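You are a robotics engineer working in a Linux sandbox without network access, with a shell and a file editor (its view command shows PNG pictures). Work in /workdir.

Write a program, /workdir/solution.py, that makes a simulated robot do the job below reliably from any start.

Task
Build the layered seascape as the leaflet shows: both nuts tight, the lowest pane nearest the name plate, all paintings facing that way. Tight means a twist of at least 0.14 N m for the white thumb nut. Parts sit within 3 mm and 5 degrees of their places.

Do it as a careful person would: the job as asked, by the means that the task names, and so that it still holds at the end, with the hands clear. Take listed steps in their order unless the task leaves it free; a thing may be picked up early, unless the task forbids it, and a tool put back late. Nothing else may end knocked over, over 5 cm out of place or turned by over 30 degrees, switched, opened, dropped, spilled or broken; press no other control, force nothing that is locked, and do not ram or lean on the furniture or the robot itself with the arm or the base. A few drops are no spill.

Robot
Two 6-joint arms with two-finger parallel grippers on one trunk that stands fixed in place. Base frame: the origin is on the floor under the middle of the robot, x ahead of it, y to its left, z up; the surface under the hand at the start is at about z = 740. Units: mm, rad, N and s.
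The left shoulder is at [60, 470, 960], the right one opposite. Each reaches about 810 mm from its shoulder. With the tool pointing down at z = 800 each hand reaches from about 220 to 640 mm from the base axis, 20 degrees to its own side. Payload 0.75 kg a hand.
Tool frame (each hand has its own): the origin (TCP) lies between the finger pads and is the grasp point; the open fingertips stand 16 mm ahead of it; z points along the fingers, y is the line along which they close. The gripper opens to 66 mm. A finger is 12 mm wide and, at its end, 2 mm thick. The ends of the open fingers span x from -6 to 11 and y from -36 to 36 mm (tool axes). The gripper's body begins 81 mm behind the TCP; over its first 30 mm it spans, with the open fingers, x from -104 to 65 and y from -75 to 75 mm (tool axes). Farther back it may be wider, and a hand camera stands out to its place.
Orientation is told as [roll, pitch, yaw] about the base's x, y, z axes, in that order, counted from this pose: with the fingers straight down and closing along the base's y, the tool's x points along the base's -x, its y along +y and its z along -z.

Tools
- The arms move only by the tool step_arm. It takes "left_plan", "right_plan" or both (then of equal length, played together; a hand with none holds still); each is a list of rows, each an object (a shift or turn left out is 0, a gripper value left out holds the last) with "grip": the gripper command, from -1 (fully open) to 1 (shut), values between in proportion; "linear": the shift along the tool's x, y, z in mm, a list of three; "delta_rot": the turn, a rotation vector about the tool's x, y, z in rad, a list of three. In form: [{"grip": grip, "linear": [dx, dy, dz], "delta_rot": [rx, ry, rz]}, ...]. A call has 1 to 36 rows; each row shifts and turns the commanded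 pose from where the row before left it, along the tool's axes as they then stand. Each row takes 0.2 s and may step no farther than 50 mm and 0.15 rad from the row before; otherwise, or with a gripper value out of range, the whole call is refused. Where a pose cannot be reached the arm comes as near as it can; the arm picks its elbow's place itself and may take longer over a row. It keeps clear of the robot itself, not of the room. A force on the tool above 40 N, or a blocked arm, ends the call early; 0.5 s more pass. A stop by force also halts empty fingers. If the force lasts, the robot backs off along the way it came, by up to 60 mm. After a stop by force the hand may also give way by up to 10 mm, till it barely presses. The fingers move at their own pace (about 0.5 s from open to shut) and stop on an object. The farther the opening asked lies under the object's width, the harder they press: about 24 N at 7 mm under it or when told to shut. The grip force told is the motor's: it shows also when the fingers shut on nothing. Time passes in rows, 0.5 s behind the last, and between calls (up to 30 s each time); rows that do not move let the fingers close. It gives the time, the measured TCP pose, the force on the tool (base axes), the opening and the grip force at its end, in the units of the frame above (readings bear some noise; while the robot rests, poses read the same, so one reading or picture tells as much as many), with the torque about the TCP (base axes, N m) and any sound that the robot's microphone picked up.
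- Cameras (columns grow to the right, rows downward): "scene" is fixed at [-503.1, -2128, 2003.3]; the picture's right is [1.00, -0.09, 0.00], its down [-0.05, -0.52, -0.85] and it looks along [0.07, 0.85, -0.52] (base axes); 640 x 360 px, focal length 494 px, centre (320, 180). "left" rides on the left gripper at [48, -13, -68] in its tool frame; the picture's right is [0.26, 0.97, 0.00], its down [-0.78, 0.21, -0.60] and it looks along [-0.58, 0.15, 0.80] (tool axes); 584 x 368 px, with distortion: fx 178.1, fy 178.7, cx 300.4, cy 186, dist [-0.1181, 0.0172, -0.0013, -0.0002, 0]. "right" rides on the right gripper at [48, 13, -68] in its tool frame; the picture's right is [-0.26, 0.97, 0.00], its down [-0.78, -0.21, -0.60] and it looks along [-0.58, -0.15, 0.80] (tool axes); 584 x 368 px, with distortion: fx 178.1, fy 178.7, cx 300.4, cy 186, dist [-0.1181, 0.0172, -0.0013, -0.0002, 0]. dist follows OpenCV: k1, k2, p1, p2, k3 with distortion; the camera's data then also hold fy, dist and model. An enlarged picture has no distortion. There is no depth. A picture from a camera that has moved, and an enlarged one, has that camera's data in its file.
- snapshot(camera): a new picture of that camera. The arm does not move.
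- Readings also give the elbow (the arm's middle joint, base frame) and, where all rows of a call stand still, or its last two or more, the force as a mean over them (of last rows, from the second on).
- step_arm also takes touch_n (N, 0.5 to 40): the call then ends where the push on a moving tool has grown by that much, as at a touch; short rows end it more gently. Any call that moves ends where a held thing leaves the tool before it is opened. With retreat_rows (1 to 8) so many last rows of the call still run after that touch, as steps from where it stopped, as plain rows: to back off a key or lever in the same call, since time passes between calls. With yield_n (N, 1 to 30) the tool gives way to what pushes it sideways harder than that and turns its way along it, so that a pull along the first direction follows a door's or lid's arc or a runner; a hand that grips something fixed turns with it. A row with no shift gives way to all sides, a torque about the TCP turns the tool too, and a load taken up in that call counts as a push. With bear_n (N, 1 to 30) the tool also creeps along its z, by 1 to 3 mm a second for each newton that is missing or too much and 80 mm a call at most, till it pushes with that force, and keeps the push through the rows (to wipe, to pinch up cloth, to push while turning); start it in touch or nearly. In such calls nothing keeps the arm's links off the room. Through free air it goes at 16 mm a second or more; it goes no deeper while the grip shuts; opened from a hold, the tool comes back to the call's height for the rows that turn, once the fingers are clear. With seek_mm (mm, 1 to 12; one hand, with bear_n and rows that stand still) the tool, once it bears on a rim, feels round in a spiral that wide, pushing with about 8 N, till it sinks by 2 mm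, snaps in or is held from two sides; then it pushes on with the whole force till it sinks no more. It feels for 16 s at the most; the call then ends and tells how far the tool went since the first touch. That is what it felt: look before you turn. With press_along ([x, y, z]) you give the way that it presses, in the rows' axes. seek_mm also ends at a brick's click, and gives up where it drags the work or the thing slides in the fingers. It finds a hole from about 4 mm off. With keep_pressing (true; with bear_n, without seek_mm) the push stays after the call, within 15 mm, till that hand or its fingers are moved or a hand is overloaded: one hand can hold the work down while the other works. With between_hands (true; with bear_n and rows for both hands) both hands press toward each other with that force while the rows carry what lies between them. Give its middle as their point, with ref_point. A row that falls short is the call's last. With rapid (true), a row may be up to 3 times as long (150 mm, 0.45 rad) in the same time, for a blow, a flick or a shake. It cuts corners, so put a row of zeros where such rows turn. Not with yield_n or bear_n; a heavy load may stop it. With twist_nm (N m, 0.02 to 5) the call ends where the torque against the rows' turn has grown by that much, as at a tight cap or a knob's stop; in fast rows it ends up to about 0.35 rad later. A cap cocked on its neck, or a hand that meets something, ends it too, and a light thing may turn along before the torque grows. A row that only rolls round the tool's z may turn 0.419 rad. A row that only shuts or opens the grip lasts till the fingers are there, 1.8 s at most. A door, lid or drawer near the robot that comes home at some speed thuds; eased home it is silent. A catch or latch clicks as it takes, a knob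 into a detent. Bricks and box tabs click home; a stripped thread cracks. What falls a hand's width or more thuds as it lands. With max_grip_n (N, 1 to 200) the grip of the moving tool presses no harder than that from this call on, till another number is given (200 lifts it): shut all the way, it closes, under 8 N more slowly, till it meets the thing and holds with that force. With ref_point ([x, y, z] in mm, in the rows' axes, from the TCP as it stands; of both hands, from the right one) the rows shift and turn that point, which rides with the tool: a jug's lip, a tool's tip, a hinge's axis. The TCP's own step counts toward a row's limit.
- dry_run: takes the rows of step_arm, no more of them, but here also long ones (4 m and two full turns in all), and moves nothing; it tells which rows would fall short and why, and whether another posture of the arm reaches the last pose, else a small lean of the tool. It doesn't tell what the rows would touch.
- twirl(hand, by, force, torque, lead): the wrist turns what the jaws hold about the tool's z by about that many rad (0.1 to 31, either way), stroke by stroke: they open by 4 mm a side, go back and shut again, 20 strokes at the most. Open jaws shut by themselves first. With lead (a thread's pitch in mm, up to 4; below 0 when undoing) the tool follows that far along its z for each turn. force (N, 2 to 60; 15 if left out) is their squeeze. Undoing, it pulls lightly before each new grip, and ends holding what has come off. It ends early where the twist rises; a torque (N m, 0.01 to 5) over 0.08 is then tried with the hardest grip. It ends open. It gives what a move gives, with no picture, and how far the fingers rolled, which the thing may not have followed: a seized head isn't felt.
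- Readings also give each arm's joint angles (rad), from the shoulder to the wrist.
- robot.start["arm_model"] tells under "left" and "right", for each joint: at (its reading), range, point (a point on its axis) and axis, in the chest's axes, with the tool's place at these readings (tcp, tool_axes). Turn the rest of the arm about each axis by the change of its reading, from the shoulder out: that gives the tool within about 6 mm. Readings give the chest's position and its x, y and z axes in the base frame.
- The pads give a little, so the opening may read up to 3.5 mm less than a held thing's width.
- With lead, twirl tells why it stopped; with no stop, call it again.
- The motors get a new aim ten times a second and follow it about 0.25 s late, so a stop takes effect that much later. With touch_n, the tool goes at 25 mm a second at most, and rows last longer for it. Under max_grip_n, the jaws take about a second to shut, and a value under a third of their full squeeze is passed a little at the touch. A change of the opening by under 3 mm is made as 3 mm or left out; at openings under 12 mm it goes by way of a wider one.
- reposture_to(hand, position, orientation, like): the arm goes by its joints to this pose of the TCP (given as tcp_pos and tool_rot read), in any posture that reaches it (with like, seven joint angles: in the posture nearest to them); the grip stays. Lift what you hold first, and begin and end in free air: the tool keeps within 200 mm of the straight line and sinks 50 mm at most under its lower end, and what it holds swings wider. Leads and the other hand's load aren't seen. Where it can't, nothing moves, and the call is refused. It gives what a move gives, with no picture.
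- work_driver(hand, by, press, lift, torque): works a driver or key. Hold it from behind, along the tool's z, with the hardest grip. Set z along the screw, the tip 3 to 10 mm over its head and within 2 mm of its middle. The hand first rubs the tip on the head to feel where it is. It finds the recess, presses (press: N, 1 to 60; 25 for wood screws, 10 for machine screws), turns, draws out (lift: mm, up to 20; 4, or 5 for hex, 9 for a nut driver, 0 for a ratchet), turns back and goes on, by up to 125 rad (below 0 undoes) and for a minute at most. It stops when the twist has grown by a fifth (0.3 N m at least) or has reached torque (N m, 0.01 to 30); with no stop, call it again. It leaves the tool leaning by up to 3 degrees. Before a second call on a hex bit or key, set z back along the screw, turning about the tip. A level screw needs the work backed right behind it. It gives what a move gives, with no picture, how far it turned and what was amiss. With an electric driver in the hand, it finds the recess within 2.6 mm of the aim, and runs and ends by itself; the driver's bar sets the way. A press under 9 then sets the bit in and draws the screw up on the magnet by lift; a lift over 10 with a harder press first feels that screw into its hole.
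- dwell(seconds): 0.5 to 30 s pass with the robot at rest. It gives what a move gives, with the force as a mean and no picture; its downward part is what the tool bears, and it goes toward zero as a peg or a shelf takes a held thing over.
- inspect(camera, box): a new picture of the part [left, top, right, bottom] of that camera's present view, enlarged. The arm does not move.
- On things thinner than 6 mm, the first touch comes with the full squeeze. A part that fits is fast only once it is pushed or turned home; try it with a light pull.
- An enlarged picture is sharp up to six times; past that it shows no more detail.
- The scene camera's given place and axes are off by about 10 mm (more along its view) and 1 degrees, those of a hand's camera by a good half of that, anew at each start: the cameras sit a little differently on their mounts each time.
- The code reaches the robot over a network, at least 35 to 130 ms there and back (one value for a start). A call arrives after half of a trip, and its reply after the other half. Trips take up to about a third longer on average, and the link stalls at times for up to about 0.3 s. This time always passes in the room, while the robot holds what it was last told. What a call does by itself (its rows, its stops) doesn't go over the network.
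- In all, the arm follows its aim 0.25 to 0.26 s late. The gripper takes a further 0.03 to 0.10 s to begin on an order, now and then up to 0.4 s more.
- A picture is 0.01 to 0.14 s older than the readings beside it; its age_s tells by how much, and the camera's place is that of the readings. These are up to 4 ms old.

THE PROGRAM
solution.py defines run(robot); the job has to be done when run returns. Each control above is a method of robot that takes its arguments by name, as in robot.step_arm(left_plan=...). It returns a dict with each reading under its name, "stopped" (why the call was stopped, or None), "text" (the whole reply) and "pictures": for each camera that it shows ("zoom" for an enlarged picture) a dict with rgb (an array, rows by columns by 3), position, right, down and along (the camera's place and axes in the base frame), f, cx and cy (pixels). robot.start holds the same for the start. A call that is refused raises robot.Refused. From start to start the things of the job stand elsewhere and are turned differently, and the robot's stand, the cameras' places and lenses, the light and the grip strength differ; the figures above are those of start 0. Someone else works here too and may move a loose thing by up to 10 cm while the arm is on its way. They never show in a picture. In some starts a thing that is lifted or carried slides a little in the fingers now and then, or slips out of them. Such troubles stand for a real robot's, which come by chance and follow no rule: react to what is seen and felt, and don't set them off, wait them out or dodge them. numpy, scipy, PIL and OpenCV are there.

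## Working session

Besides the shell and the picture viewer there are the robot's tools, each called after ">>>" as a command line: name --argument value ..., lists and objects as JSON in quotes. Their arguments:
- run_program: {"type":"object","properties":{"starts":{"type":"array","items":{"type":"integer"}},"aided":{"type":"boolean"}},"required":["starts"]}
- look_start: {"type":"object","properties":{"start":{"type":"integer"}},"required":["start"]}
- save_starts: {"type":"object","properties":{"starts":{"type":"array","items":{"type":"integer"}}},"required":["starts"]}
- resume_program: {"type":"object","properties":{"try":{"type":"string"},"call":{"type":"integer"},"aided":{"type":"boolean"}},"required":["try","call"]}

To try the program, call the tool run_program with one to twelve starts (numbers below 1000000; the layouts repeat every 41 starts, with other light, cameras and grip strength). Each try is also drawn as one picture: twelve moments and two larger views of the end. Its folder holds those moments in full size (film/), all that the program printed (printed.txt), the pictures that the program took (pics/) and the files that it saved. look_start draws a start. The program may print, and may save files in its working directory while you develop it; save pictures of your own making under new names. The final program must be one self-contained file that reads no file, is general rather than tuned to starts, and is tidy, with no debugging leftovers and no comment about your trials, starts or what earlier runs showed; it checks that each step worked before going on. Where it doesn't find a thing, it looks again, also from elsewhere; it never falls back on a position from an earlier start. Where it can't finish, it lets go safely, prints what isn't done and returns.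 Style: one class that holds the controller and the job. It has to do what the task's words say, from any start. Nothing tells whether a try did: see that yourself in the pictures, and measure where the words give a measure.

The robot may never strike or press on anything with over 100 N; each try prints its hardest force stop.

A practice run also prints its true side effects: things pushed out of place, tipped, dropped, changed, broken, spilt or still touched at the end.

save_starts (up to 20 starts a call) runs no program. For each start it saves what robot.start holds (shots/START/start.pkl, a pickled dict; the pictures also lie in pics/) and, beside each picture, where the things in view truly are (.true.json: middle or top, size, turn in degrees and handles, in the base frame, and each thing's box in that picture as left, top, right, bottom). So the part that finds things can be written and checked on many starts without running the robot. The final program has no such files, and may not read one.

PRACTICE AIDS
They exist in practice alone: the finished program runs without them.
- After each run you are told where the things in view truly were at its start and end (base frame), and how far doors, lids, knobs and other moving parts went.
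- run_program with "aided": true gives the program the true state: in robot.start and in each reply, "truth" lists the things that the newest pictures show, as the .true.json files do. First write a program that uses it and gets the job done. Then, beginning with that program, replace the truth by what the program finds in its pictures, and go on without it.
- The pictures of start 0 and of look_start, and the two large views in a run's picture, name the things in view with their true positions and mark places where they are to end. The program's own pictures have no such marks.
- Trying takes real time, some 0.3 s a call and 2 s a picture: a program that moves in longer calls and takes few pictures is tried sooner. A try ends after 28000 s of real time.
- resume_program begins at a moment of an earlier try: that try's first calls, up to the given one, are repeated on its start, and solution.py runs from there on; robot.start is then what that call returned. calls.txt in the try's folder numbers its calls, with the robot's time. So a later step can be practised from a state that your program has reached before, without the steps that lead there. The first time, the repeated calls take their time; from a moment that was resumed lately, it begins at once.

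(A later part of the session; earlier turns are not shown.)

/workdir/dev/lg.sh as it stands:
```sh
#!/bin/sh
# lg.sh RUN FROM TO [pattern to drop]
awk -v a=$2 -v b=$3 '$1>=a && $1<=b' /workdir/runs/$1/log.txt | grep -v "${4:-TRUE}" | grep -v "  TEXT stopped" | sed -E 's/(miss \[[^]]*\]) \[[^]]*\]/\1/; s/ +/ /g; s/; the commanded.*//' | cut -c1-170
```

>>> run_program --starts '[42,44,45,49,59,65,78,43,60,51,46,79]' --aided true

```text
start 42: the program ran to its end; ended at 834 s after 553 calls; force stops 0; side effects: sea hill is still touched; picture: runs/022_start42/film.png
truly, at the start (base frame, mm): seascape base middle [535.0, 24.0, 778.0], turned -89.0 degrees; light bar middle [390.0, 34.0, 758.0], turned 7.0 degrees; notched rail middle [523.0, 177.0, 763.0], turned -110.0 degrees; notched rail middle [547.0, -115.0, 763.0], turned -89.0 degrees; sand pane middle [409.0, -253.0, 775.0], turned -89.0 degrees; surf pane middle [386.0, 297.0, 781.0], turned -89.0 degrees; wave pane middle [519.0, -252.0, 787.0], turned -89.0 degrees; boat pane middle [471.0, 298.0, 793.0], turned -89.0 degrees; lighthouse pane middle [556.0, 299.0, 799.0], turned -89.0 degrees; hill pane middle [634.0, -270.0, 805.0], turned -89.0 degrees; sunset pane middle [648.0, 320.0, 811.0], turned -89.0 degrees; white thumb nut middle [467.0, -219.0, 759.0], turned -22.0 degrees; white thumb nut middle [340.0, 254.0, 759.0], turned 17.0 degrees; seascape board middle [605.0, 25.0, 751.0], turned -89.0 degrees; seascape leaflet middle [777.0, 27.0, 883.0], turned -89.0 degrees
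truly, at the end (base frame, mm): seascape base middle [436.0, 14.0, 778.0], turned -93.0 degrees; light bar middle [437.0, 14.0, 771.0], turned 87.0 degrees; notched rail middle [439.0, 79.0, 785.0], turned 87.0 degrees; notched rail middle [434.0, -52.0, 785.0], turned -93.0 degrees; sand pane middle [371.0, 16.0, 806.0], turned -92.0 degrees; surf pane middle [393.0, 16.0, 812.0], turned -92.0 degrees; wave pane middle [415.0, 15.0, 818.0], turned -92.0 degrees; boat pane middle [437.0, 14.0, 824.0], turned -92.0 degrees; lighthouse pane middle [459.0, 13.0, 830.0], turned -92.0 degrees; hill pane middle [482.0, 11.0, 872.0], turned -93.0 degrees; sunset pane middle [651.0, 320.0, 811.0], turned -89.0 degrees; white thumb nut middle [433.0, -58.0, 807.0], turned -19.0 degrees; white thumb nut middle [440.0, 85.0, 807.0], turned -77.0 degrees; seascape board middle [605.0, 25.0, 751.0], turned -89.0 degrees; seascape leaflet middle [777.0, 27.0, 883.0], turned -89.0 degrees; blue glass block middle [625.0, 478.0, 751.0], turned 75.0 degrees
Traceback (most recent call last):
  File "solution.py", line 1706, in g
    r.say(name.upper(),*[getattr(x,'name',x) for x in a if isinstance(x,str) or hasattr(x,'name')]); out=f(s,*a,**k)
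                                                                                                         ~^^^^^^^^^^
  File "solution.py", line 1593, in mount
    raise RuntimeError(f"the {thing.name} doesn't go into its place")
RuntimeError: the hill pane doesn't go into its place

start 44: the program ran to its end; ended at 289 s after 166 calls; force stops 0; side effects: none; picture: runs/022_start44/film.png
truly, at the start (base frame, mm): seascape base middle [475.0, 32.0, 778.0], turned -90.0 degrees; light bar middle [298.0, -63.0, 758.0], turned 6.0 degrees; notched rail middle [484.0, 171.0, 763.0], turned 90.0 degrees; notched rail middle [486.0, -108.0, 763.0], turned -90.0 degrees; sand pane middle [347.0, -244.0, 775.0], turned -90.0 degrees; surf pane middle [329.0, 306.0, 781.0], turned -90.0 degrees; wave pane middle [457.0, -243.0, 787.0], turned -90.0 degrees; boat pane middle [414.0, 306.0, 793.0], turned -90.0 degrees; lighthouse pane middle [499.0, 307.0, 799.0], turned -90.0 degrees; hill pane middle [572.0, -263.0, 805.0], turned -90.0 degrees; sunset pane middle [591.0, 327.0, 811.0], turned -90.0 degrees; white thumb nut middle [346.0, -72.0, 759.0], turned 39.0 degrees; white thumb nut middle [351.0, 220.0, 759.0], turned -175.0 degrees; seascape board middle [545.0, 32.0, 751.0], turned -90.0 degrees; seascape leaflet middle [717.0, 33.0, 883.0], turned -90.0 degrees
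truly, at the end (base frame, mm): seascape base middle [411.0, 48.0, 778.0], turned -88.0 degrees; light bar middle [410.0, 47.0, 771.0], turned 92.0 degrees; notched rail middle [409.0, 113.0, 785.0], turned 92.0 degrees; notched rail middle [413.0, -18.0, 785.0], turned -88.0 degrees; sand pane middle [347.0, -244.0, 775.0], turned -90.0 degrees; surf pane middle [329.0, 306.0, 781.0], turned -90.0 degrees; wave pane middle [457.0, -243.0, 787.0], turned -90.0 degrees; boat pane middle [414.0, 306.0, 793.0], turned -90.0 degrees; lighthouse pane middle [499.0, 307.0, 799.0], turned -90.0 degrees; hill pane middle [572.0, -263.0, 805.0], turned -90.0 degrees; sunset pane middle [592.0, 327.0, 811.0], turned -90.0 degrees; white thumb nut middle [413.0, -24.0, 813.0], turned -163.0 degrees; white thumb nut middle [351.0, 220.0, 759.0], turned -175.0 degrees; seascape board middle [545.0, 32.0, 751.0], turned -90.0 degrees; seascape leaflet middle [717.0, 33.0, 883.0], turned -90.0 degrees; teal t-shirt middle [474.0, -570.0, 770.0], its own corners (two of the hem, then the upper outer ends) [[396.0, -549.0, 742.0], [462.0, -599.0, 745.0], [461.0, -656.0, 741.0], [418.0, -481.0, 741.0]], the middle of its top edge [572.0, -595.0, 749.0], 18% lying open
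Traceback (most recent call last):
  File "solution.py", line 979, in roll
    return self.play(hand, rows, np.r_[aim[:5], -SIDE[hand] * goal])
           ~~~~~~~~~^^^^^^^^^^^^^^^^^^^^^^^^^^^^^^^^^^^^^^^^^^^^^^^^
  File "solution.py", line 869, in play
    raise LookupError(f"the {arm.held.name} has left the fingers")
LookupError: the nut has left the fingers

During handling of the above exception, another exception occurred:

Traceback (most recent call last):
  File "solution.py", line 1171, in search
    views = self.survey()
  File "solution.py", line 1695, in survey
    if s.surveys>MAXSURVEY: raise KeyboardInterrupt('dev survey limit')
                            ^^^^^^^^^^^^^^^^^^^^^^^^^^^^^^^^^^^^^^^^^^^
KeyboardInterrupt: dev survey limit

start 45: the program ran to its end; ended at 684 s after 427 calls; force stops 0; side effects: none; picture: runs/022_start45/film.png
truly, at the start (base frame, mm): seascape base middle [531.0, 26.0, 778.0], turned -91.0 degrees; light bar middle [370.0, 65.0, 758.0], turned -152.0 degrees; notched rail middle [544.0, 165.0, 763.0], turned 89.0 degrees; notched rail middle [539.0, -113.0, 763.0], turned -91.0 degrees; sand pane middle [396.0, -247.0, 775.0], turned -91.0 degrees; surf pane middle [391.0, 304.0, 781.0], turned -91.0 degrees; wave pane middle [506.0, -249.0, 787.0], turned -91.0 degrees; boat pane middle [476.0, 302.0, 793.0], turned -91.0 degrees; lighthouse pane middle [561.0, 301.0, 799.0], turned -91.0 degrees; hill pane middle [621.0, -271.0, 805.0], turned -91.0 degrees; sunset pane middle [654.0, 319.0, 811.0], turned -91.0 degrees; white thumb nut middle [459.0, -198.0, 759.0], turned 127.0 degrees; white thumb nut middle [420.0, 204.0, 759.0], turned 76.0 degrees; seascape board middle [601.0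, 25.0, 751.0], turned -91.0 degrees
truly, at the end (base frame, mm): seascape base middle [421.0, 25.0, 778.0], turned -95.0 degrees; light bar middle [420.0, 25.0, 771.0], turned -95.0 degrees; notched rail middle [426.0, 90.0, 785.0], turned 85.0 degrees; notched rail middle [416.0, -40.0, 785.0], turned -95.0 degrees; sand pane middle [355.0, 30.0, 806.0], turned -95.0 degrees; surf pane middle [377.0, 28.0, 812.0], turned -95.0 degrees; wave pane middle [398.0, 27.0, 818.0], turned -95.0 degrees; boat pane middle [421.0, 25.0, 824.0], turned -94.0 degrees; lighthouse pane middle [443.0, 23.0, 830.0], turned -94.0 degrees; hill pane middle [564.0, -269.0, 764.0], turned -91.0 degrees; sunset pane middle [656.0, 319.0, 811.0], turned -91.0 degrees; white thumb nut middle [415.0, -46.0, 807.0], turned 132.0 degrees; white thumb nut middle [426.0, 96.0, 807.0], turned -95.0 degrees; teal t-shirt middle [523.0, -620.0, 770.0], its own corners (two of the hem, then the upper outer ends) [[446.0, -599.0, 742.0], [512.0, -649.0, 745.0], [511.0, -706.0, 741.0], [468.0, -531.0, 741.0]], the middle of its top edge [622.0, -645.0, 749.0], 18% lying open; seascape leaflet middle [773.0, 22.0, 883.0], turned -91.0 degrees; blue glass block middle [625.0, 478.0, 751.0], turned 75.0 degrees
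Traceback (most recent call last):
  File "solution.py", line 887, in drive
    arrived = self.play(hand, rows + [{}], aims[-1])
  File "solution.py", line 869, in play
    raise LookupError(f"the {arm.held.name} has left the fingers")
LookupError: the hill pane has left the fingers

During handling of the above exception, another exception occurred:

Traceback (most recent call last):
  File "solution.py", line 1706, in g
    r.say(name.upper(),*[getattr(x,'name',x) for x in a if isinstance(x,str) or hasattr(x,'name')]); out=f(s,*a,**k)
                                                                                                         ~^^^^^^^^^^
  File "solution.py", line 1190, in locate
    raise RuntimeError(f"the {thing.name} can't be found")
RuntimeError: the hill pane can't be found

start 49: the program ran to its end; ended at 470 s after 268 calls; force stops 0; side effects: none; picture: runs/022_start49/film.png
truly, at the start (base frame, mm): seascape base middle [485.0, -20.0, 778.0], turned -90.0 degrees; light bar middle [336.0, -68.0, 758.0], turned -177.0 degrees; notched rail middle [299.0, 290.0, 763.0], turned 175.0 degrees; notched rail middle [495.0, -159.0, 763.0], turned -90.0 degrees; sand pane middle [355.0, -295.0, 775.0], turned -90.0 degrees; surf pane middle [340.0, 255.0, 781.0], turned -90.0 degrees; wave pane middle [465.0, -295.0, 787.0], turned -90.0 degrees; boat pane middle [425.0, 255.0, 793.0], turned -90.0 degrees; lighthouse pane middle [510.0, 255.0, 799.0], turned -90.0 degrees; hill pane middle [580.0, -315.0, 805.0], turned -90.0 degrees; sunset pane middle [603.0, 275.0, 811.0], turned -90.0 degrees; white thumb nut middle [430.0, -261.0, 759.0], turned 27.0 degrees; white thumb nut middle [375.0, 277.0, 759.0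], turned 30.0 degrees; seascape board middle [555.0, -20.0, 751.0], turned -90.0 degrees
truly, at the end (base frame, mm): seascape base middle [401.0, 6.0, 778.0], turned -91.0 degrees; light bar middle [401.0, 7.0, 771.0], turned 89.0 degrees; notched rail middle [402.0, 72.0, 785.0], turned 89.0 degrees; notched rail middle [401.0, -59.0, 785.0], turned -91.0 degrees; sand pane middle [355.0, -295.0, 775.0], turned -90.0 degrees; surf pane middle [340.0, 255.0, 781.0], turned -90.0 degrees; wave pane middle [465.0, -295.0, 787.0], turned -90.0 degrees; boat pane middle [425.0, 255.0, 793.0], turned -90.0 degrees; lighthouse pane middle [510.0, 255.0, 799.0], turned -90.0 degrees; hill pane middle [580.0, -315.0, 805.0], turned -90.0 degrees; sunset pane middle [604.0, 275.0, 811.0], turned -90.0 degrees; white thumb nut middle [430.0, -261.0, 759.0], turned 27.0 degrees; white thumb nut middle [416.0, 70.0, 808.0], turned 53.0 degrees; seascape board middle [555.0, -20.0, 751.0], turned -90.0 degrees; teal t-shirt middle [473.0, -670.0, 770.0], its own corners (two of the hem, then the upper outer ends) [[396.0, -649.0, 742.0], [462.0, -699.0, 745.0], [461.0, -756.0, 741.0], [418.0, -581.0, 741.0]], the middle of its top edge [572.0, -695.0, 749.0], 18% lying open
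Traceback (most recent call last):
  File "solution.py", line 887, in drive
    arrived = self.play(hand, rows + [{}], aims[-1])
  File "solution.py", line 869, in play
    raise LookupError(f"the {arm.held.name} has left the fingers")
LookupError: the nut has left the fingers

During handling of the above exception, another exception occurred:

Traceback (most recent call last):
  File "solution.py", line 1171, in search
    views = self.survey()
  File "solution.py", line 1695, in survey
    if s.surveys>MAXSURVEY: raise KeyboardInterrupt('dev survey limit')
                            ^^^^^^^^^^^^^^^^^^^^^^^^^^^^^^^^^^^^^^^^^^^
KeyboardInterrupt: dev survey limit

start 59: the program ran to its end; ended at 789 s after 506 calls; force stops 0; side effects: sea sand is still touched; picture: runs/022_start59/film.png
truly, at the start (base frame, mm): seascape base middle [508.0, -47.0, 778.0], turned -177.0 degrees; light bar middle [304.0, -105.0, 758.0], turned -2.0 degrees; notched rail middle [495.0, 117.0, 763.0], turned 89.0 degrees; notched rail middle [443.0, -177.0, 763.0], turned 92.0 degrees; sand pane middle [345.0, -294.0, 775.0], turned -91.0 degrees; surf pane middle [343.0, 256.0, 781.0], turned -91.0 degrees; wave pane middle [455.0, -296.0, 787.0], turned -91.0 degrees; boat pane middle [428.0, 254.0, 793.0], turned -91.0 degrees; lighthouse pane middle [513.0, 252.0, 799.0], turned -91.0 degrees; hill pane middle [569.0, -319.0, 805.0], turned -91.0 degrees; sunset pane middle [606.0, 270.0, 811.0], turned -91.0 degrees; white thumb nut middle [380.0, -279.0, 759.0], turned -171.0 degrees; white thumb nut middle [388.0, 326.0, 759.0], turned 110.0 degrees; seascape board middle [551.0, -24.0, 751.0], turned -91.0 degrees; seascape leaflet middle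 [723.0, -28.0, 883.0], turned -91.0 degrees
truly, at the end (base frame, mm): seascape base middle [356.0, -44.0, 778.0], turned -118.0 degrees; light bar middle [356.0, -44.0, 771.0], turned -118.0 degrees; notched rail middle [386.0, 14.0, 785.0], turned 62.0 degrees; notched rail middle [326.0, -102.0, 785.0], turned -118.0 degrees; sand pane middle [309.0, 1.0, 854.0], turned -118.0 degrees; surf pane middle [343.0, 256.0, 781.0], turned -91.0 degrees; wave pane middle [455.0, -296.0, 787.0], turned -91.0 degrees; boat pane middle [428.0, 254.0, 793.0], turned -91.0 degrees; lighthouse pane middle [513.0, 252.0, 799.0], turned -91.0 degrees; hill pane middle [569.0, -319.0, 805.0], turned -91.0 degrees; sunset pane middle [608.0, 270.0, 811.0], turned -91.0 degrees; white thumb nut middle [323.0, -107.0, 807.0], turned -172.0 degrees; white thumb nut middle [389.0, 20.0, 807.0], turned -166.0 degrees; seascape board middle [551.0, -24.0, 751.0], turned -91.0 degrees; blue glass block middle [575.0, 428.0, 751.0], turned 75.0 degrees; seascape leaflet middle [723.0, -28.0, 883.0], turned -91.0 degrees
Traceback (most recent call last):
  File "solution.py", line 1706, in g
    r.say(name.upper(),*[getattr(x,'name',x) for x in a if isinstance(x,str) or hasattr(x,'name')]); out=f(s,*a,**k)
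                                                                                                         ~^^^^^^^^^^
  File "solution.py", line 1593, in mount
    raise RuntimeError(f"the {thing.name} doesn't go into its place")
RuntimeError: the sand pane doesn't go into its place

start 65: the program ran to its end; ended at 982 s after 626 calls; force stops 0; side effects: sea sunset is still touched; picture: runs/022_start65/film.png
truly, at the start (base frame, mm): seascape base middle [433.0, 40.0, 778.0], turned 90.0 degrees; light bar middle [434.0, 278.0, 758.0], turned -10.0 degrees; notched rail middle [545.0, 169.0, 763.0], turned 90.0 degrees; notched rail middle [515.0, -133.0, 763.0], turned 85.0 degrees; sand pane middle [405.0, -245.0, 775.0], turned -90.0 degrees; surf pane middle [390.0, 305.0, 781.0], turned -90.0 degrees; wave pane middle [515.0, -245.0, 787.0], turned -90.0 degrees; boat pane middle [475.0, 305.0, 793.0], turned -90.0 degrees; lighthouse pane middle [560.0, 305.0, 799.0], turned -90.0 degrees; hill pane middle [630.0, -265.0, 805.0], turned -90.0 degrees; sunset pane middle [652.0, 325.0, 811.0], turned -90.0 degrees; white thumb nut middle [564.0, -221.0, 759.0], turned 149.0 degrees; white thumb nut middle [421.0, 167.0, 759.0], turned -38.0 degrees; seascape board middle [605.0, 30.0, 751.0], turned -90.0 degrees; seascape leaflet middle [777.0, 30.0, 883.0], turned -90.0 degrees
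truly, at the end (base frame, mm): seascape base middle [428.0, 18.0, 778.0], turned -82.0 degrees; light bar middle [428.0, 18.0, 771.0], turned 98.0 degrees; notched rail middle [438.0, -47.0, 785.0], turned -82.0 degrees; notched rail middle [420.0, 83.0, 785.0], turned 98.0 degrees; sand pane middle [363.0, 9.0, 806.0], turned -82.0 degrees; surf pane middle [385.0, 12.0, 812.0], turned -82.0 degrees; wave pane middle [407.0, 15.0, 818.0], turned -82.0 degrees; boat pane middle [428.0, 18.0, 824.0], turned -82.0 degrees; lighthouse pane middle [448.0, 21.0, 830.0], turned -82.0 degrees; hill pane middle [472.0, 24.0, 836.0], turned -82.0 degrees; sunset pane middle [329.0, 333.0, 955.0], turned 180.0 degrees; white thumb nut middle [438.0, -53.0, 807.0], turned 64.0 degrees; white thumb nut middle [419.0, 89.0, 807.0], turned 139.0 degrees; seascape board middle [605.0, 30.0, 751.0], turned -90.0 degrees; seascape leaflet middle [777.0, 30.0, 883.0], turned -90.0 degrees; blue glass block middle [625.0, 478.0, 751.0], turned 75.0 degrees
Traceback (most recent call last):
  File "solution.py", line 1171, in search
    views = self.survey()
  File "solution.py", line 1695, in survey
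    if s.surveys>MAXSURVEY: raise KeyboardInterrupt('dev survey limit')
                            ^^^^^^^^^^^^^^^^^^^^^^^^^^^^^^^^^^^^^^^^^^^
KeyboardInterrupt: dev survey limit

start 78: the program ran to its end; ended at 1026 s after 684 calls; force stops 0; side effects: sea surf is still touched; picture: runs/022_start78/film.png
truly, at the start (base frame, mm): seascape base middle [474.0, 34.0, 778.0], turned -11.0 degrees; light bar middle [352.0, -178.0, 758.0], turned -4.0 degrees; notched rail middle [545.0, 170.0, 763.0], turned 90.0 degrees; notched rail middle [543.0, -108.0, 763.0], turned -90.0 degrees; sand pane middle [402.0, -243.0, 775.0], turned -90.0 degrees; surf pane middle [391.0, 307.0, 781.0], turned -90.0 degrees; wave pane middle [512.0, -244.0, 787.0], turned -90.0 degrees; boat pane middle [476.0, 307.0, 793.0], turned -90.0 degrees; lighthouse pane middle [561.0, 306.0, 799.0], turned -90.0 degrees; hill pane middle [627.0, -264.0, 805.0], turned -90.0 degrees; sunset pane middle [654.0, 326.0, 811.0], turned -90.0 degrees; white thumb nut middle [455.0, -188.0, 759.0], turned 96.0 degrees; white thumb nut middle [349.0, 178.0, 759.0], turned -165.0 degrees
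truly, at the end (base frame, mm): seascape base middle [426.0, 9.0, 778.0], turned -79.0 degrees; light bar middle [426.0, 8.0, 771.0], turned 102.0 degrees; notched rail middle [413.0, 73.0, 785.0], turned 101.0 degrees; notched rail middle [439.0, -55.0, 785.0], turned -79.0 degrees; sand pane middle [362.0, -4.0, 806.0], turned -79.0 degrees; surf pane middle [382.0, 0.0, 853.0], turned -79.0 degrees; wave pane middle [513.0, -244.0, 787.0], turned -90.0 degrees; boat pane middle [476.0, 307.0, 793.0], turned -90.0 degrees; lighthouse pane middle [561.0, 306.0, 799.0], turned -90.0 degrees; hill pane middle [627.0, -264.0, 805.0], turned -90.0 degrees; sunset pane middle [656.0, 326.0, 811.0], turned -90.0 degrees; white thumb nut middle [440.0, -61.0, 807.0], turned 100.0 degrees; white thumb nut middle [412.0, 79.0, 807.0], turned 73.0 degrees; seascape board middle [604.0, 31.0, 751.0], turned -90.0 degrees; seascape leaflet middle [776.0, 30.0, 883.0], turned -90.0 degrees; teal t-shirt middle [523.0, -620.0, 770.0], its own corners (two of the hem, then the upper outer ends) [[446.0, -599.0, 742.0], [512.0, -649.0, 745.0], [511.0, -706.0, 741.0], [468.0, -531.0, 741.0]], the middle of its top edge [622.0, -645.0, 749.0], 18% lying open
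Traceback (most recent call last):
  File "solution.py", line 1706, in g
    r.say(name.upper(),*[getattr(x,'name',x) for x in a if isinstance(x,str) or hasattr(x,'name')]); out=f(s,*a,**k)
                                                                                                         ~^^^^^^^^^^
  File "solution.py", line 1593, in mount
    raise RuntimeError(f"the {thing.name} doesn't go into its place")
RuntimeError: the surf pane doesn't go into its place

start 43: the program ran to its end; ended at 360 s after 199 calls; force stops 0; side effects: none; picture: runs/022_start43/film.png
truly, at the start (base frame, mm): seascape base middle [477.0, 42.0, 778.0], turned -90.0 degrees; light bar middle [327.0, 42.0, 758.0], turned 0.0 degrees; notched rail middle [487.0, 182.0, 763.0], turned 90.0 degrees; notched rail middle [488.0, -97.0, 763.0], turned -90.0 degrees; sand pane middle [348.0, -233.0, 775.0], turned -90.0 degrees; surf pane middle [332.0, 317.0, 781.0], turned -90.0 degrees; wave pane middle [458.0, -233.0, 787.0], turned -90.0 degrees; boat pane middle [417.0, 317.0, 793.0], turned -90.0 degrees; lighthouse pane middle [502.0, 317.0, 799.0], turned -90.0 degrees; hill pane middle [573.0, -252.0, 805.0], turned -90.0 degrees; sunset pane middle [594.0, 338.0, 811.0], turned -90.0 degrees; white thumb nut middle [284.0, 162.0, 759.0], turned 100.0 degrees; white thumb nut middle [469.0, 320.0, 759.0], turned -176.0 degrees; seascape board middle [547.0, 42.0, 751.0], turned -90.0 degrees; seascape leaflet middle [719.0, 43.0, 883.0], turned -90.0 degrees
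truly, at the end (base frame, mm): seascape base middle [477.0, 42.0, 778.0], turned -90.0 degrees; light bar middle [477.0, 43.0, 771.0], turned 90.0 degrees; notched rail middle [478.0, 109.0, 785.0], turned 90.0 degrees; notched rail middle [478.0, -24.0, 785.0], turned -90.0 degrees; sand pane middle [348.0, -233.0, 775.0], turned -90.0 degrees; surf pane middle [332.0, 317.0, 781.0], turned -90.0 degrees; wave pane middle [458.0, -233.0, 787.0], turned -90.0 degrees; boat pane middle [417.0, 317.0, 793.0], turned -90.0 degrees; lighthouse pane middle [502.0, 317.0, 799.0], turned -90.0 degrees; hill pane middle [573.0, -253.0, 805.0], turned -90.0 degrees; sunset pane middle [595.0, 338.0, 811.0], turned -90.0 degrees; white thumb nut middle [284.0, 162.0, 759.0], turned 100.0 degrees; white thumb nut middle [499.0, 183.0, 759.0], turned 5.0 degrees; teal t-shirt middle [473.0, -570.0, 770.0], its own corners (two of the hem, then the upper outer ends) [[396.0, -549.0, 742.0], [462.0, -599.0, 745.0], [461.0, -656.0, 741.0], [418.0, -481.0, 741.0]], the middle of its top edge [572.0, -595.0, 749.0], 18% lying open; seascape board middle [547.0, 42.0, 751.0], turned -90.0 degrees
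Traceback (most recent call last):
  File "solution.py", line 1706, in g
    r.say(name.upper(),*[getattr(x,'name',x) for x in a if isinstance(x,str) or hasattr(x,'name')]); out=f(s,*a,**k)
                                                                                                         ~^^^^^^^^^^
  File "solution.py", line 1567, in stage
    raise RuntimeError(f"no hand can take the {thing.name} to its place")
RuntimeError: no hand can take the nut to its place

start 60: the program ran to its end; ended at 83 s after 44 calls; force stops 0; side effects: none; picture: runs/022_start60/film.png
truly, at the start (base frame, mm): seascape base middle [485.0, -20.0, 778.0], turned -90.0 degrees; light bar middle [313.0, -47.0, 758.0], turned 4.0 degrees; notched rail middle [495.0, 119.0, 763.0], turned 90.0 degrees; notched rail middle [495.0, -159.0, 763.0], turned -90.0 degrees; sand pane middle [355.0, -295.0, 775.0], turned -90.0 degrees; surf pane middle [340.0, 255.0, 781.0], turned -90.0 degrees; wave pane middle [465.0, -295.0, 787.0], turned -90.0 degrees; boat pane middle [425.0, 255.0, 793.0], turned -90.0 degrees; lighthouse pane middle [510.0, 255.0, 799.0], turned -90.0 degrees; hill pane middle [580.0, -315.0, 805.0], turned -90.0 degrees; sunset pane middle [602.0, 275.0, 811.0], turned -90.0 degrees; white thumb nut middle [641.0, -267.0, 759.0], turned -10.0 degrees; white thumb nut middle [417.0, 356.0, 759.0], turned -9.0 degrees; seascape board middle [555.0, -20.0, 751.0], turned -90.0 degrees; seascape leaflet middle [727.0, -20.0, 883.0], turned -90.0 degrees; blue glass block middle [575.0, 428.0, 751.0], turned 75.0 degrees
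truly, at the end (base frame, mm): seascape base middle [485.0, -20.0, 778.0], turned -90.0 degrees; light bar middle [313.0, -47.0, 758.0], turned 4.0 degrees; notched rail middle [495.0, 119.0, 763.0], turned 90.0 degrees; notched rail middle [495.0, -159.0, 763.0], turned -90.0 degrees; sand pane middle [355.0, -295.0, 775.0], turned -90.0 degrees; surf pane middle [340.0, 255.0, 781.0], turned -90.0 degrees; wave pane middle [465.0, -295.0, 787.0], turned -90.0 degrees; boat pane middle [425.0, 255.0, 793.0], turned -90.0 degrees; lighthouse pane middle [510.0, 255.0, 799.0], turned -90.0 degrees; hill pane middle [580.0, -315.0, 805.0], turned -90.0 degrees; sunset pane middle [602.0, 275.0, 811.0], turned -90.0 degrees; white thumb nut middle [641.0, -267.0, 759.0], turned -10.0 degrees; white thumb nut middle [417.0, 356.0, 759.0], turned -9.0 degrees; blue glass block middle [575.0, 428.0, 751.0], turned 75.0 degrees; green glass block middle [572.0, 543.0, 751.0], turned -15.0 degrees; blue glass block middle [658.0, 428.0, 751.0], turned -100.0 degrees
Traceback (most recent call last):
  File "solution.py", line 1171, in search
    views = self.survey()
  File "solution.py", line 1695, in survey
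    if s.surveys>MAXSURVEY: raise KeyboardInterrupt('dev survey limit')
                            ^^^^^^^^^^^^^^^^^^^^^^^^^^^^^^^^^^^^^^^^^^^
KeyboardInterrupt: dev survey limit

start 51: the program ran to its end; ended at 777 s after 511 calls; force stops 0; side effects: sea sunset is still touched; picture: runs/022_start51/film.png
truly, at the start (base frame, mm): seascape base middle [530.0, 19.0, 778.0], turned -91.0 degrees; light bar middle [351.0, 5.0, 758.0], turned -172.0 degrees; notched rail middle [542.0, 158.0, 763.0], turned 89.0 degrees; notched rail middle [538.0, -121.0, 763.0], turned -91.0 degrees; sand pane middle [396.0, -254.0, 775.0], turned -91.0 degrees; surf pane middle [389.0, 296.0, 781.0], turned -91.0 degrees; wave pane middle [506.0, -256.0, 787.0], turned -91.0 degrees; boat pane middle [474.0, 295.0, 793.0], turned -91.0 degrees; lighthouse pane middle [559.0, 293.0, 799.0], turned -91.0 degrees; hill pane middle [621.0, -278.0, 805.0], turned -91.0 degrees; sunset pane middle [652.0, 312.0, 811.0], turned -91.0 degrees; white thumb nut middle [542.0, -239.0, 759.0], turned 33.0 degrees; white thumb nut middle [434.0, 206.0, 759.0], turned -133.0 degrees; seascape board middle [600.0, 18.0, 751.0], turned -91.0 degrees; teal t-shirt middle [523.0, -620.0, 770.0], its own corners (two of the hem, then the upper outer ends) [[446.0, -599.0, 742.0], [512.0, -649.0, 745.0], [511.0, -706.0, 741.0], [468.0, -531.0, 741.0]], the middle of its top edge [622.0, -645.0, 749.0], 18% lying open
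truly, at the end (base frame, mm): seascape base middle [453.0, 30.0, 778.0], turned -97.0 degrees; light bar middle [453.0, 30.0, 771.0], turned -97.0 degrees; notched rail middle [462.0, 95.0, 785.0], turned 83.0 degrees; notched rail middle [446.0, -35.0, 785.0], turned -97.0 degrees; sand pane middle [389.0, 38.0, 806.0], turned -97.0 degrees; surf pane middle [410.0, 35.0, 812.0], turned -97.0 degrees; wave pane middle [432.0, 33.0, 818.0], turned -97.0 degrees; boat pane middle [454.0, 30.0, 824.0], turned -97.0 degrees; lighthouse pane middle [476.0, 27.0, 830.0], turned -97.0 degrees; hill pane middle [498.0, 25.0, 836.0], turned -97.0 degrees; sunset pane middle [333.0, 327.0, 959.0], turned 179.0 degrees; white thumb nut middle [445.0, -41.0, 807.0], turned 49.0 degrees; white thumb nut middle [462.0, 101.0, 807.0], turned -44.0 degrees; seascape board middle [600.0, 18.0, 751.0], turned -91.0 degrees; seascape leaflet middle [772.0, 15.0, 883.0], turned -91.0 degrees; blue glass block middle [625.0, 478.0, 751.0], turned 75.0 degrees
Traceback (most recent call last):
  File "solution.py", line 1171, in search
    views = self.survey()
  File "solution.py", line 1695, in survey
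    if s.surveys>MAXSURVEY: raise KeyboardInterrupt('dev survey limit')
                            ^^^^^^^^^^^^^^^^^^^^^^^^^^^^^^^^^^^^^^^^^^^
KeyboardInterrupt: dev survey limit

start 46: the program ran to its end; ended at 773 s after 479 calls; force stops 2, the hardest at 40 N; side effects: sea boat is still touched; picture: runs/022_start46/film.png
truly, at the start (base frame, mm): seascape base middle [535.0, 13.0, 778.0], turned -89.0 degrees; light bar middle [376.0, -80.0, 758.0], turned -164.0 degrees; notched rail middle [478.0, 180.0, 763.0], turned 85.0 degrees; notched rail middle [548.0, -126.0, 763.0], turned -89.0 degrees; sand pane middle [410.0, -264.0, 775.0], turned -89.0 degrees; surf pane middle [385.0, 285.0, 781.0], turned -89.0 degrees; wave pane middle [520.0, -262.0, 787.0], turned -89.0 degrees; boat pane middle [470.0, 287.0, 793.0], turned -89.0 degrees; lighthouse pane middle [555.0, 288.0, 799.0], turned -89.0 degrees; hill pane middle [635.0, -280.0, 805.0], turned -89.0 degrees; sunset pane middle [648.0, 310.0, 811.0], turned -89.0 degrees; white thumb nut middle [706.0, -221.0, 759.0], turned -53.0 degrees; white thumb nut middle [343.0, 210.0, 759.0], turned 65.0 degrees; seascape board middle [605.0, 14.0, 751.0], turned -89.0 degrees
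truly, at the end (base frame, mm): seascape base middle [399.0, 73.0, 778.0], turned -81.0 degrees; light bar middle [400.0, 73.0, 771.0], turned -81.0 degrees; notched rail middle [390.0, 138.0, 785.0], turned 98.0 degrees; notched rail middle [410.0, 9.0, 785.0], turned -81.0 degrees; sand pane middle [335.0, 63.0, 806.0], turned -81.0 degrees; surf pane middle [356.0, 67.0, 812.0], turned -81.0 degrees; wave pane middle [378.0, 70.0, 818.0], turned -81.0 degrees; boat pane middle [281.0, 327.0, 967.0], turned 179.0 degrees; lighthouse pane middle [555.0, 288.0, 799.0], turned -89.0 degrees; hill pane middle [632.0, -350.0, 805.0], turned -89.0 degrees; sunset pane middle [650.0, 310.0, 811.0], turned -89.0 degrees; white thumb nut middle [410.0, 3.0, 807.0], turned 58.0 degrees; white thumb nut middle [389.0, 144.0, 807.0], turned -59.0 degrees; blue glass block middle [625.0, 478.0, 751.0], turned 75.0 degrees
Traceback (most recent call last):
  File "solution.py", line 1171, in search
    views = self.survey()
  File "solution.py", line 1695, in survey
    if s.surveys>MAXSURVEY: raise KeyboardInterrupt('dev survey limit')
                            ^^^^^^^^^^^^^^^^^^^^^^^^^^^^^^^^^^^^^^^^^^^
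KeyboardInterrupt: dev survey limit

start 79: the program ran to its end; ended at 229 s after 133 calls; force stops 0; side effects: none; picture: runs/022_start79/film.png
truly, at the start (base frame, mm): seascape base middle [478.0, -31.0, 778.0], turned -90.0 degrees; light bar middle [317.0, -26.0, 758.0], turned -27.0 degrees; notched rail middle [487.0, 109.0, 763.0], turned 90.0 degrees; notched rail middle [489.0, -170.0, 763.0], turned -90.0 degrees; sand pane middle [349.0, -306.0, 775.0], turned -90.0 degrees; surf pane middle [332.0, 244.0, 781.0], turned -90.0 degrees; wave pane middle [459.0, -306.0, 787.0], turned -90.0 degrees; boat pane middle [417.0, 244.0, 793.0], turned -90.0 degrees; lighthouse pane middle [502.0, 244.0, 799.0], turned -90.0 degrees; hill pane middle [575.0, -325.0, 805.0], turned -90.0 degrees; sunset pane middle [594.0, 265.0, 811.0], turned -90.0 degrees; white thumb nut middle [324.0, -139.0, 759.0], turned -155.0 degrees; white thumb nut middle [386.0, 379.0, 750.0], turned 3.0 degrees; seascape board middle [548.0, -30.0, 751.0], turned -90.0 degrees; seascape leaflet middle [720.0, -29.0, 883.0], turned -90.0 degrees
truly, at the end (base frame, mm): seascape base middle [478.0, -31.0, 778.0], turned -90.0 degrees; light bar middle [478.0, -30.0, 771.0], turned -89.0 degrees; notched rail middle [477.0, 35.0, 785.0], turned 90.0 degrees; notched rail middle [479.0, -97.0, 785.0], turned -90.0 degrees; sand pane middle [349.0, -306.0, 775.0], turned -90.0 degrees; surf pane middle [332.0, 244.0, 781.0], turned -90.0 degrees; wave pane middle [459.0, -306.0, 787.0], turned -90.0 degrees; boat pane middle [417.0, 244.0, 793.0], turned -90.0 degrees; lighthouse pane middle [502.0, 244.0, 799.0], turned -90.0 degrees; hill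 pane middle [575.0, -325.0, 805.0], turned -90.0 degrees; sunset pane middle [595.0, 265.0, 811.0], turned -90.0 degrees; white thumb nut middle [323.0, -139.0, 759.0], turned -157.0 degrees; white thumb nut middle [339.0, -173.0, 759.0], turned 165.0 degrees; blue glass block middle [575.0, 428.0, 751.0], turned 75.0 degrees; green glass block middle [572.0, 543.0, 751.0], turned -15.0 degrees; blue glass block middle [658.0, 427.0, 751.0], turned -100.0 degrees
Traceback (most recent call last):
  File "solution.py", line 1171, in search
    views = self.survey()
  File "solution.py", line 1695, in survey
    if s.surveys>MAXSURVEY: raise KeyboardInterrupt('dev survey limit')
                            ^^^^^^^^^^^^^^^^^^^^^^^^^^^^^^^^^^^^^^^^^^^
KeyboardInterrupt: dev survey limit
```

```bash
cd /workdir; for s in 42 45 59 65 78 51 46; do echo "== $s"; grep -E "MARK|ENTERED ->" runs/022_start$s/log.txt | awk '{ if ($2=="MARK") printf "%s@%s ", $3,$1; else printf "%s", substr($4,1,1)}'; echo; done; grep -n "MOUNT sand" runs/022_start59/log.txt
```

```text
== 42
found@47 Tbar@69 TTrails@111 near@123 TTnuts@254 FFFFFFFFTsand@354 Tsurf@375 Twave@396 Tboat@417 Tlighthouse@437 FFFFFFFFFFF
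== 45
found@48 Tbar@69 TTrails@111 near@121 TTnuts@245 TTTsand@306 Tsurf@326 TTwave@368 Tboat@388 Tlighthouse@408 
== 59
found@47 Tbar@69 TTrails@126 near@226 TFTnuts@384 FFFFFFFFFFF
== 65
found@46 Tbar@67 TTrails@123 near@283 FFTTnuts@443 Tsand@463 Tsurf@484 TTwave@526 Tboat@546 TTlighthouse@586 Thill@607 
== 78
found@46 Tbar@68 TTrails@111 near@384 TFTnuts@536 Tsand@556 FFFFFFFFFFF
== 51
found@47 Tbar@69 FFFTTrails@139 near@149 TTnuts@290 Tsand@310 Tsurf@331 Twave@352 FTboat@381 FFFFFFFTlighthouse@471 Thill@492 
== 46
found@47 FTbar@79 TFTrails@142 near@189 TTnuts@326 Tsand@346 FTsurf@378 Twave@399 FFFFFF
873:384 MOUNT sand pane
```

```bash
cd /workdir; dev/lg.sh 022_start59 384 432 "xxx" | grep -v "TRUE.*\(rail\|nut\|board\|leaflet\|bar\|surf\|wave\|boat\|hill\|sunset\|lighthouse\|shirt\|glass\)" | cut -c1-200 | head -75
```

```text
384 TRUE seascape base [356.0, -43.0, 778.0] yaw -118.0 z [750.0, 806.0] tilt=0
384 SEATED nut
384 see base True 0.70/450/2.6 0.71/452/1.7 0.70/453/0.9 moved (0.2,2.3,-0.3|0.2,-0.0,0.2) pose (359.9,-45.6,750.4|0.1,-0.1,-28.2)
384 see nut True 0.80/31/1.4 0.82/31/0.9 0.83/31/0.3 moved (0.4,-0.4,-0.1|0.1,0.0,-0.0) pose (0.0,72.1,48.0|-0.0,0.1,130.5)
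384 SEATED -> True
384 MOUNT -> None
384 MARK nuts t 640.3
384 MOUNT sand pane
384 STAGE sand pane
384 PLAN sand pane ('right', 0, -0.0, 21.0, '(-4.2,0.0,45.5|-12.6,0.0,179.6)')
384 STAGE -> ..
384 PICK sand pane
384 TAKE_HOLD sand pane
385 travel right True [ 347.63 -288.41 830.66] miss [-9.98 1.5 -1.62]
386 see board True 0.82/179/2.1 moved (1.0,-1.7,0.1|-0.0,-0.1,-0.1) pose (555.0,-23.5,750.0|-0.0,0.0,-1.5)
386 see sand pane False 0.31/87/0.8 0.36/91/1.5 0.35/96/1.6 moved (-0.0,0.0,0.0|0.0,0.0,-0.0) pose (-200.0,-275.0,0.0|0.0,0.0,-90.0)
386 LOCATE sand pane
387 travel right True [ 316.29 -305.27 974.65] miss [-13.3 -2.06 -3.85]
388 see board True 0.89/177/0.7 0.89/178/0.5 0.89/178/0.3 moved (0.1,-0.8,-0.7|-0.1,0.0,-0.0) pose (555.0,-23.6,750.0|-0.0,0.0,-1.5)
388 see sand pane True 0.59/43/0.3 0.59/43/0.3 0.62/41/0.9 moved (-0.5,0.1,0.1|-0.0,-0.0,0.0) pose (-199.9,-274.5,0.0|-0.0,0.0,-90.0)
388 LOCATE -> None
388 TAKE_HOLD -> False
388 PICK -> False
388 STAGE sand pane
388 PLAN sand pane ('right', 0, -0.0, 21.0, '(-4.2,0.0,45.5|-12.6,0.0,179.6)')
388 STAGE -> ..
388 PICK sand pane
388 TAKE_HOLD sand pane
389 travel right True [ 348.1 -288.49 830.7 ] miss [-6.06 -0.65 -3.19]
390 see board True 0.85/203/1.9 moved (0.8,-1.2,0.4|-0.0,-0.1,-0.1) pose (555.0,-23.8,750.0|-0.0,0.0,-1.5)
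390 see sand pane True 0.55/91/0.5 0.55/91/0.4 0.56/91/0.2 moved (0.1,-0.0,-0.0|0.1,0.0,-0.1) pose (-199.9,-274.6,0.0|0.1,-0.1,-90.1)
391 glide right True miss [-7.29 -1.49 -2.5 ] F [1.7, 1.8, 5.6] op 21.1 
392 glide right True miss [-3.1 -1.68 -0.7 ] F [-8.5, -5.8, 4.1] op 21.1 
393 glide right True miss [-2.02 0.38 -0.57] F [-5.8, -5.7, 4.7] op 21.1 
394 grip right 0 -> 4.1 33.2
394 TAKE_HOLD -> True
395 glide right True miss [-2.82 0.01 -2.74] F [-0.1, -1.0, -9.6] op 4.1 in base (103.3,-225.5,32.3|-0.1,-0.3,-63.5)
395 PICK -> True
395 INSERT right
396 travel left True [ 300. 330. 1000.] miss [ 0.25 -0.07 2.53]
397 travel right True [303.38 -11.19 867.7 ] miss [14.58 -0.7 1.81]
398 TRUE sand pane [313.0, -15.0, 849.0] yaw -118.0 z [819.0, 879.0] tilt=5
398 see sand pane True 0.81/68/1.6 0.83/68/1.0 0.85/70/0.4 moved (-0.4,-0.0,-0.9|-0.0,0.7,-0.1) pose (-1.4,0.0,46.0|179.5,0.1,13.3)
398 see base True 0.73/309/2.6 0.75/324/1.8 0.75/324/0.7 moved (-0.6,2.8,0.4|0.3,0.1,-0.0) pose (360.1,-45.0,750.3|0.0,-0.0,-28.2)
399 glide right True miss [14.43 2.1 12.54] F [6.8, 9.8, 1.0] op 4.1 in base (-54.1,12.2,75.7|5.1,4.7,-90.3)
400 TRUE sand pane [313.0, -10.0, 852.0] yaw -119.0 z [821.0, 883.0] tilt=6
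400 see sand pane True 0.83/69/1.9 0.83/68/1.1 0.84/69/0.4 moved (0.2,-0.0,-0.5|-0.0,0.2,-0.0) pose (-1.2,0.1,46.5|179.5,0.1,13.6)
400 see base True 0.70/316/1.0 0.70/317/1.0 0.71/318/0.7 moved (-0.2,0.1,0.2|-0.0,0.1,-0.0) pose (360.1,-44.9,750.4|0.0,0.0,-28.2)
401 glide right True miss [9.2 2.1 2.12] F [1.2, 2.1, 4.7] op 4.1 in base (-58.9,9.3,58.3|4.5,4.5,-90.2)
402 glide right True miss [7.19 3.23 2.54] F [1.4, 2.7, 4.3] op 4.1 in base (-61.3,9.0,50.3|4.1,4.3,-90.0)
403 glide right True miss [7.24 2.88 0.98] F [11.4, 18.0, -1.2] op 4.1 in base (-60.8,4.3,48.7|4.4,4.0,-90.0)
404 glide right True miss [9.17 7.26 7.76] F [-9.9, -19.4, -0.4] op 4.1 in base (-61.4,10.7,48.7|1.9,2.0,-90.0)
404 ENTERED right
405 TRUE sand pane [307.0, -7.0, 826.0] yaw -118.0 z [799.0, 853.0] tilt=2
405 see sand pane True 0.84/69/1.1 0.83/69/0.9 0.85/69/0.4 moved (0.2,-0.0,-0.0|-0.0,-0.1,-0.0) pose (-1.0,0.1,46.5|179.4,0.1,13.5)
405 see base True 0.75/343/1.4 0.75/341/1.1 0.75/340/0.7 moved (-0.1,0.9,0.1|0.1,-0.0,0.0) pose (360.3,-44.6,750.4|-0.0,0.0,-28.3)
405 ENTERED -> False
406 glide right True miss [6.54 5.83 5.95] F [-1.6, -3.0, -6.7] op 4.1 in base (-58.3,18.7,70.3|2.5,2.6,-90.0)
407 travel right True [304.33 -9.54 869.13] miss [ 7.19 1.38 -3.6 ]
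408 TRUE sand pane [306.0, -11.0, 846.0] yaw -118.0 z [817.0, 875.0] tilt=4
408 see sand pane True 0.84/69/1.1 0.84/69/0.9 0.85/68/0.4 moved (0.0,-0.0,-0.1|-0.0,0.0,-0.0) pose (-1.0,0.1,46.6|179.4,0.1,13.5)
408 see base True 0.72/311/1.3 0.72/312/0.9 0.72/312/0.5 moved (-0.7,0.8,0.1|0.1,0.1,0.0) pose (360.3,-44.5,750.4|-0.0,0.1,-28.3)
409 glide right True miss [5.9 3.27 1.06] F [10.5, 16.8, -2.4] op 4.1 in base (-62.3,8.5,64.3|4.3,4.2,-90.0)
410 TRUE sand pane [305.0, -9.0, 842.0] yaw -118.0 z [812.0, 872.0] tilt=5
410 see sand pane True 0.81/69/0.6 0.81/69/0.6 0.81/68/0.3 moved (0.0,-0.0,0.1|-0.0,-0.0,-0.0) pose (-1.0,0.1,46.6|179.4,0.1,13.4)
410 see base True 0.70/329/0.8 0.70/328/0.5 0.70/328/0.3 moved (-0.1,0.3,0.2|0.0,0.0,-0.0) pose (360.3,-44.4,750.4|-0.0,0.1,-28.3)
411 glide right True miss [5.14 4.06 5.88] F [9.2, 16.0, -0.8] op 4.1 in base (-63.3,9.1,62.1|4.6,4.4,-90.0)
412 glide right True miss [ 3.43 3.78 -0.62] F [2.6, 2.4, 3.9] op 4.1 in base (-64.7,7.8,47.1|4.4,4.2,-90.0)
413 glide right True miss [ 2.27 2.73 -1.18] F [10.3, 19.4, -3.4] op 4.1 in base (-65.2,1.7,46.5|4.2,4.1,-90.0)
414 glide right True miss [4.83 8.88 8.31] F [-9.8, -17.7, -1.6] op 4.1 in base (-66.2,10.1,49.3|1.6,2.3,-88.7)
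414 ENTERED right
415 TRUE sand pane [303.0, -5.0, 827.0] yaw -117.0 z [800.0, 853.0] tilt=2
415 see sand pane True 0.84/68/1.3 0.84/69/1.0 0.86/68/0.4 moved (0.1,-0.0,-0.1|-0.0,-0.0,-0.0) pose (-0.9,0.2,46.7|179.4,0.1,13.4)
415 see base True 0.75/350/0.7 0.75/349/0.6 0.75/349/0.5 moved (-0.2,0.5,0.2|0.1,0.0,0.0) pose (360.3,-44.3,750.4|-0.0,0.1,-28.3)
415 ENTERED -> False
```

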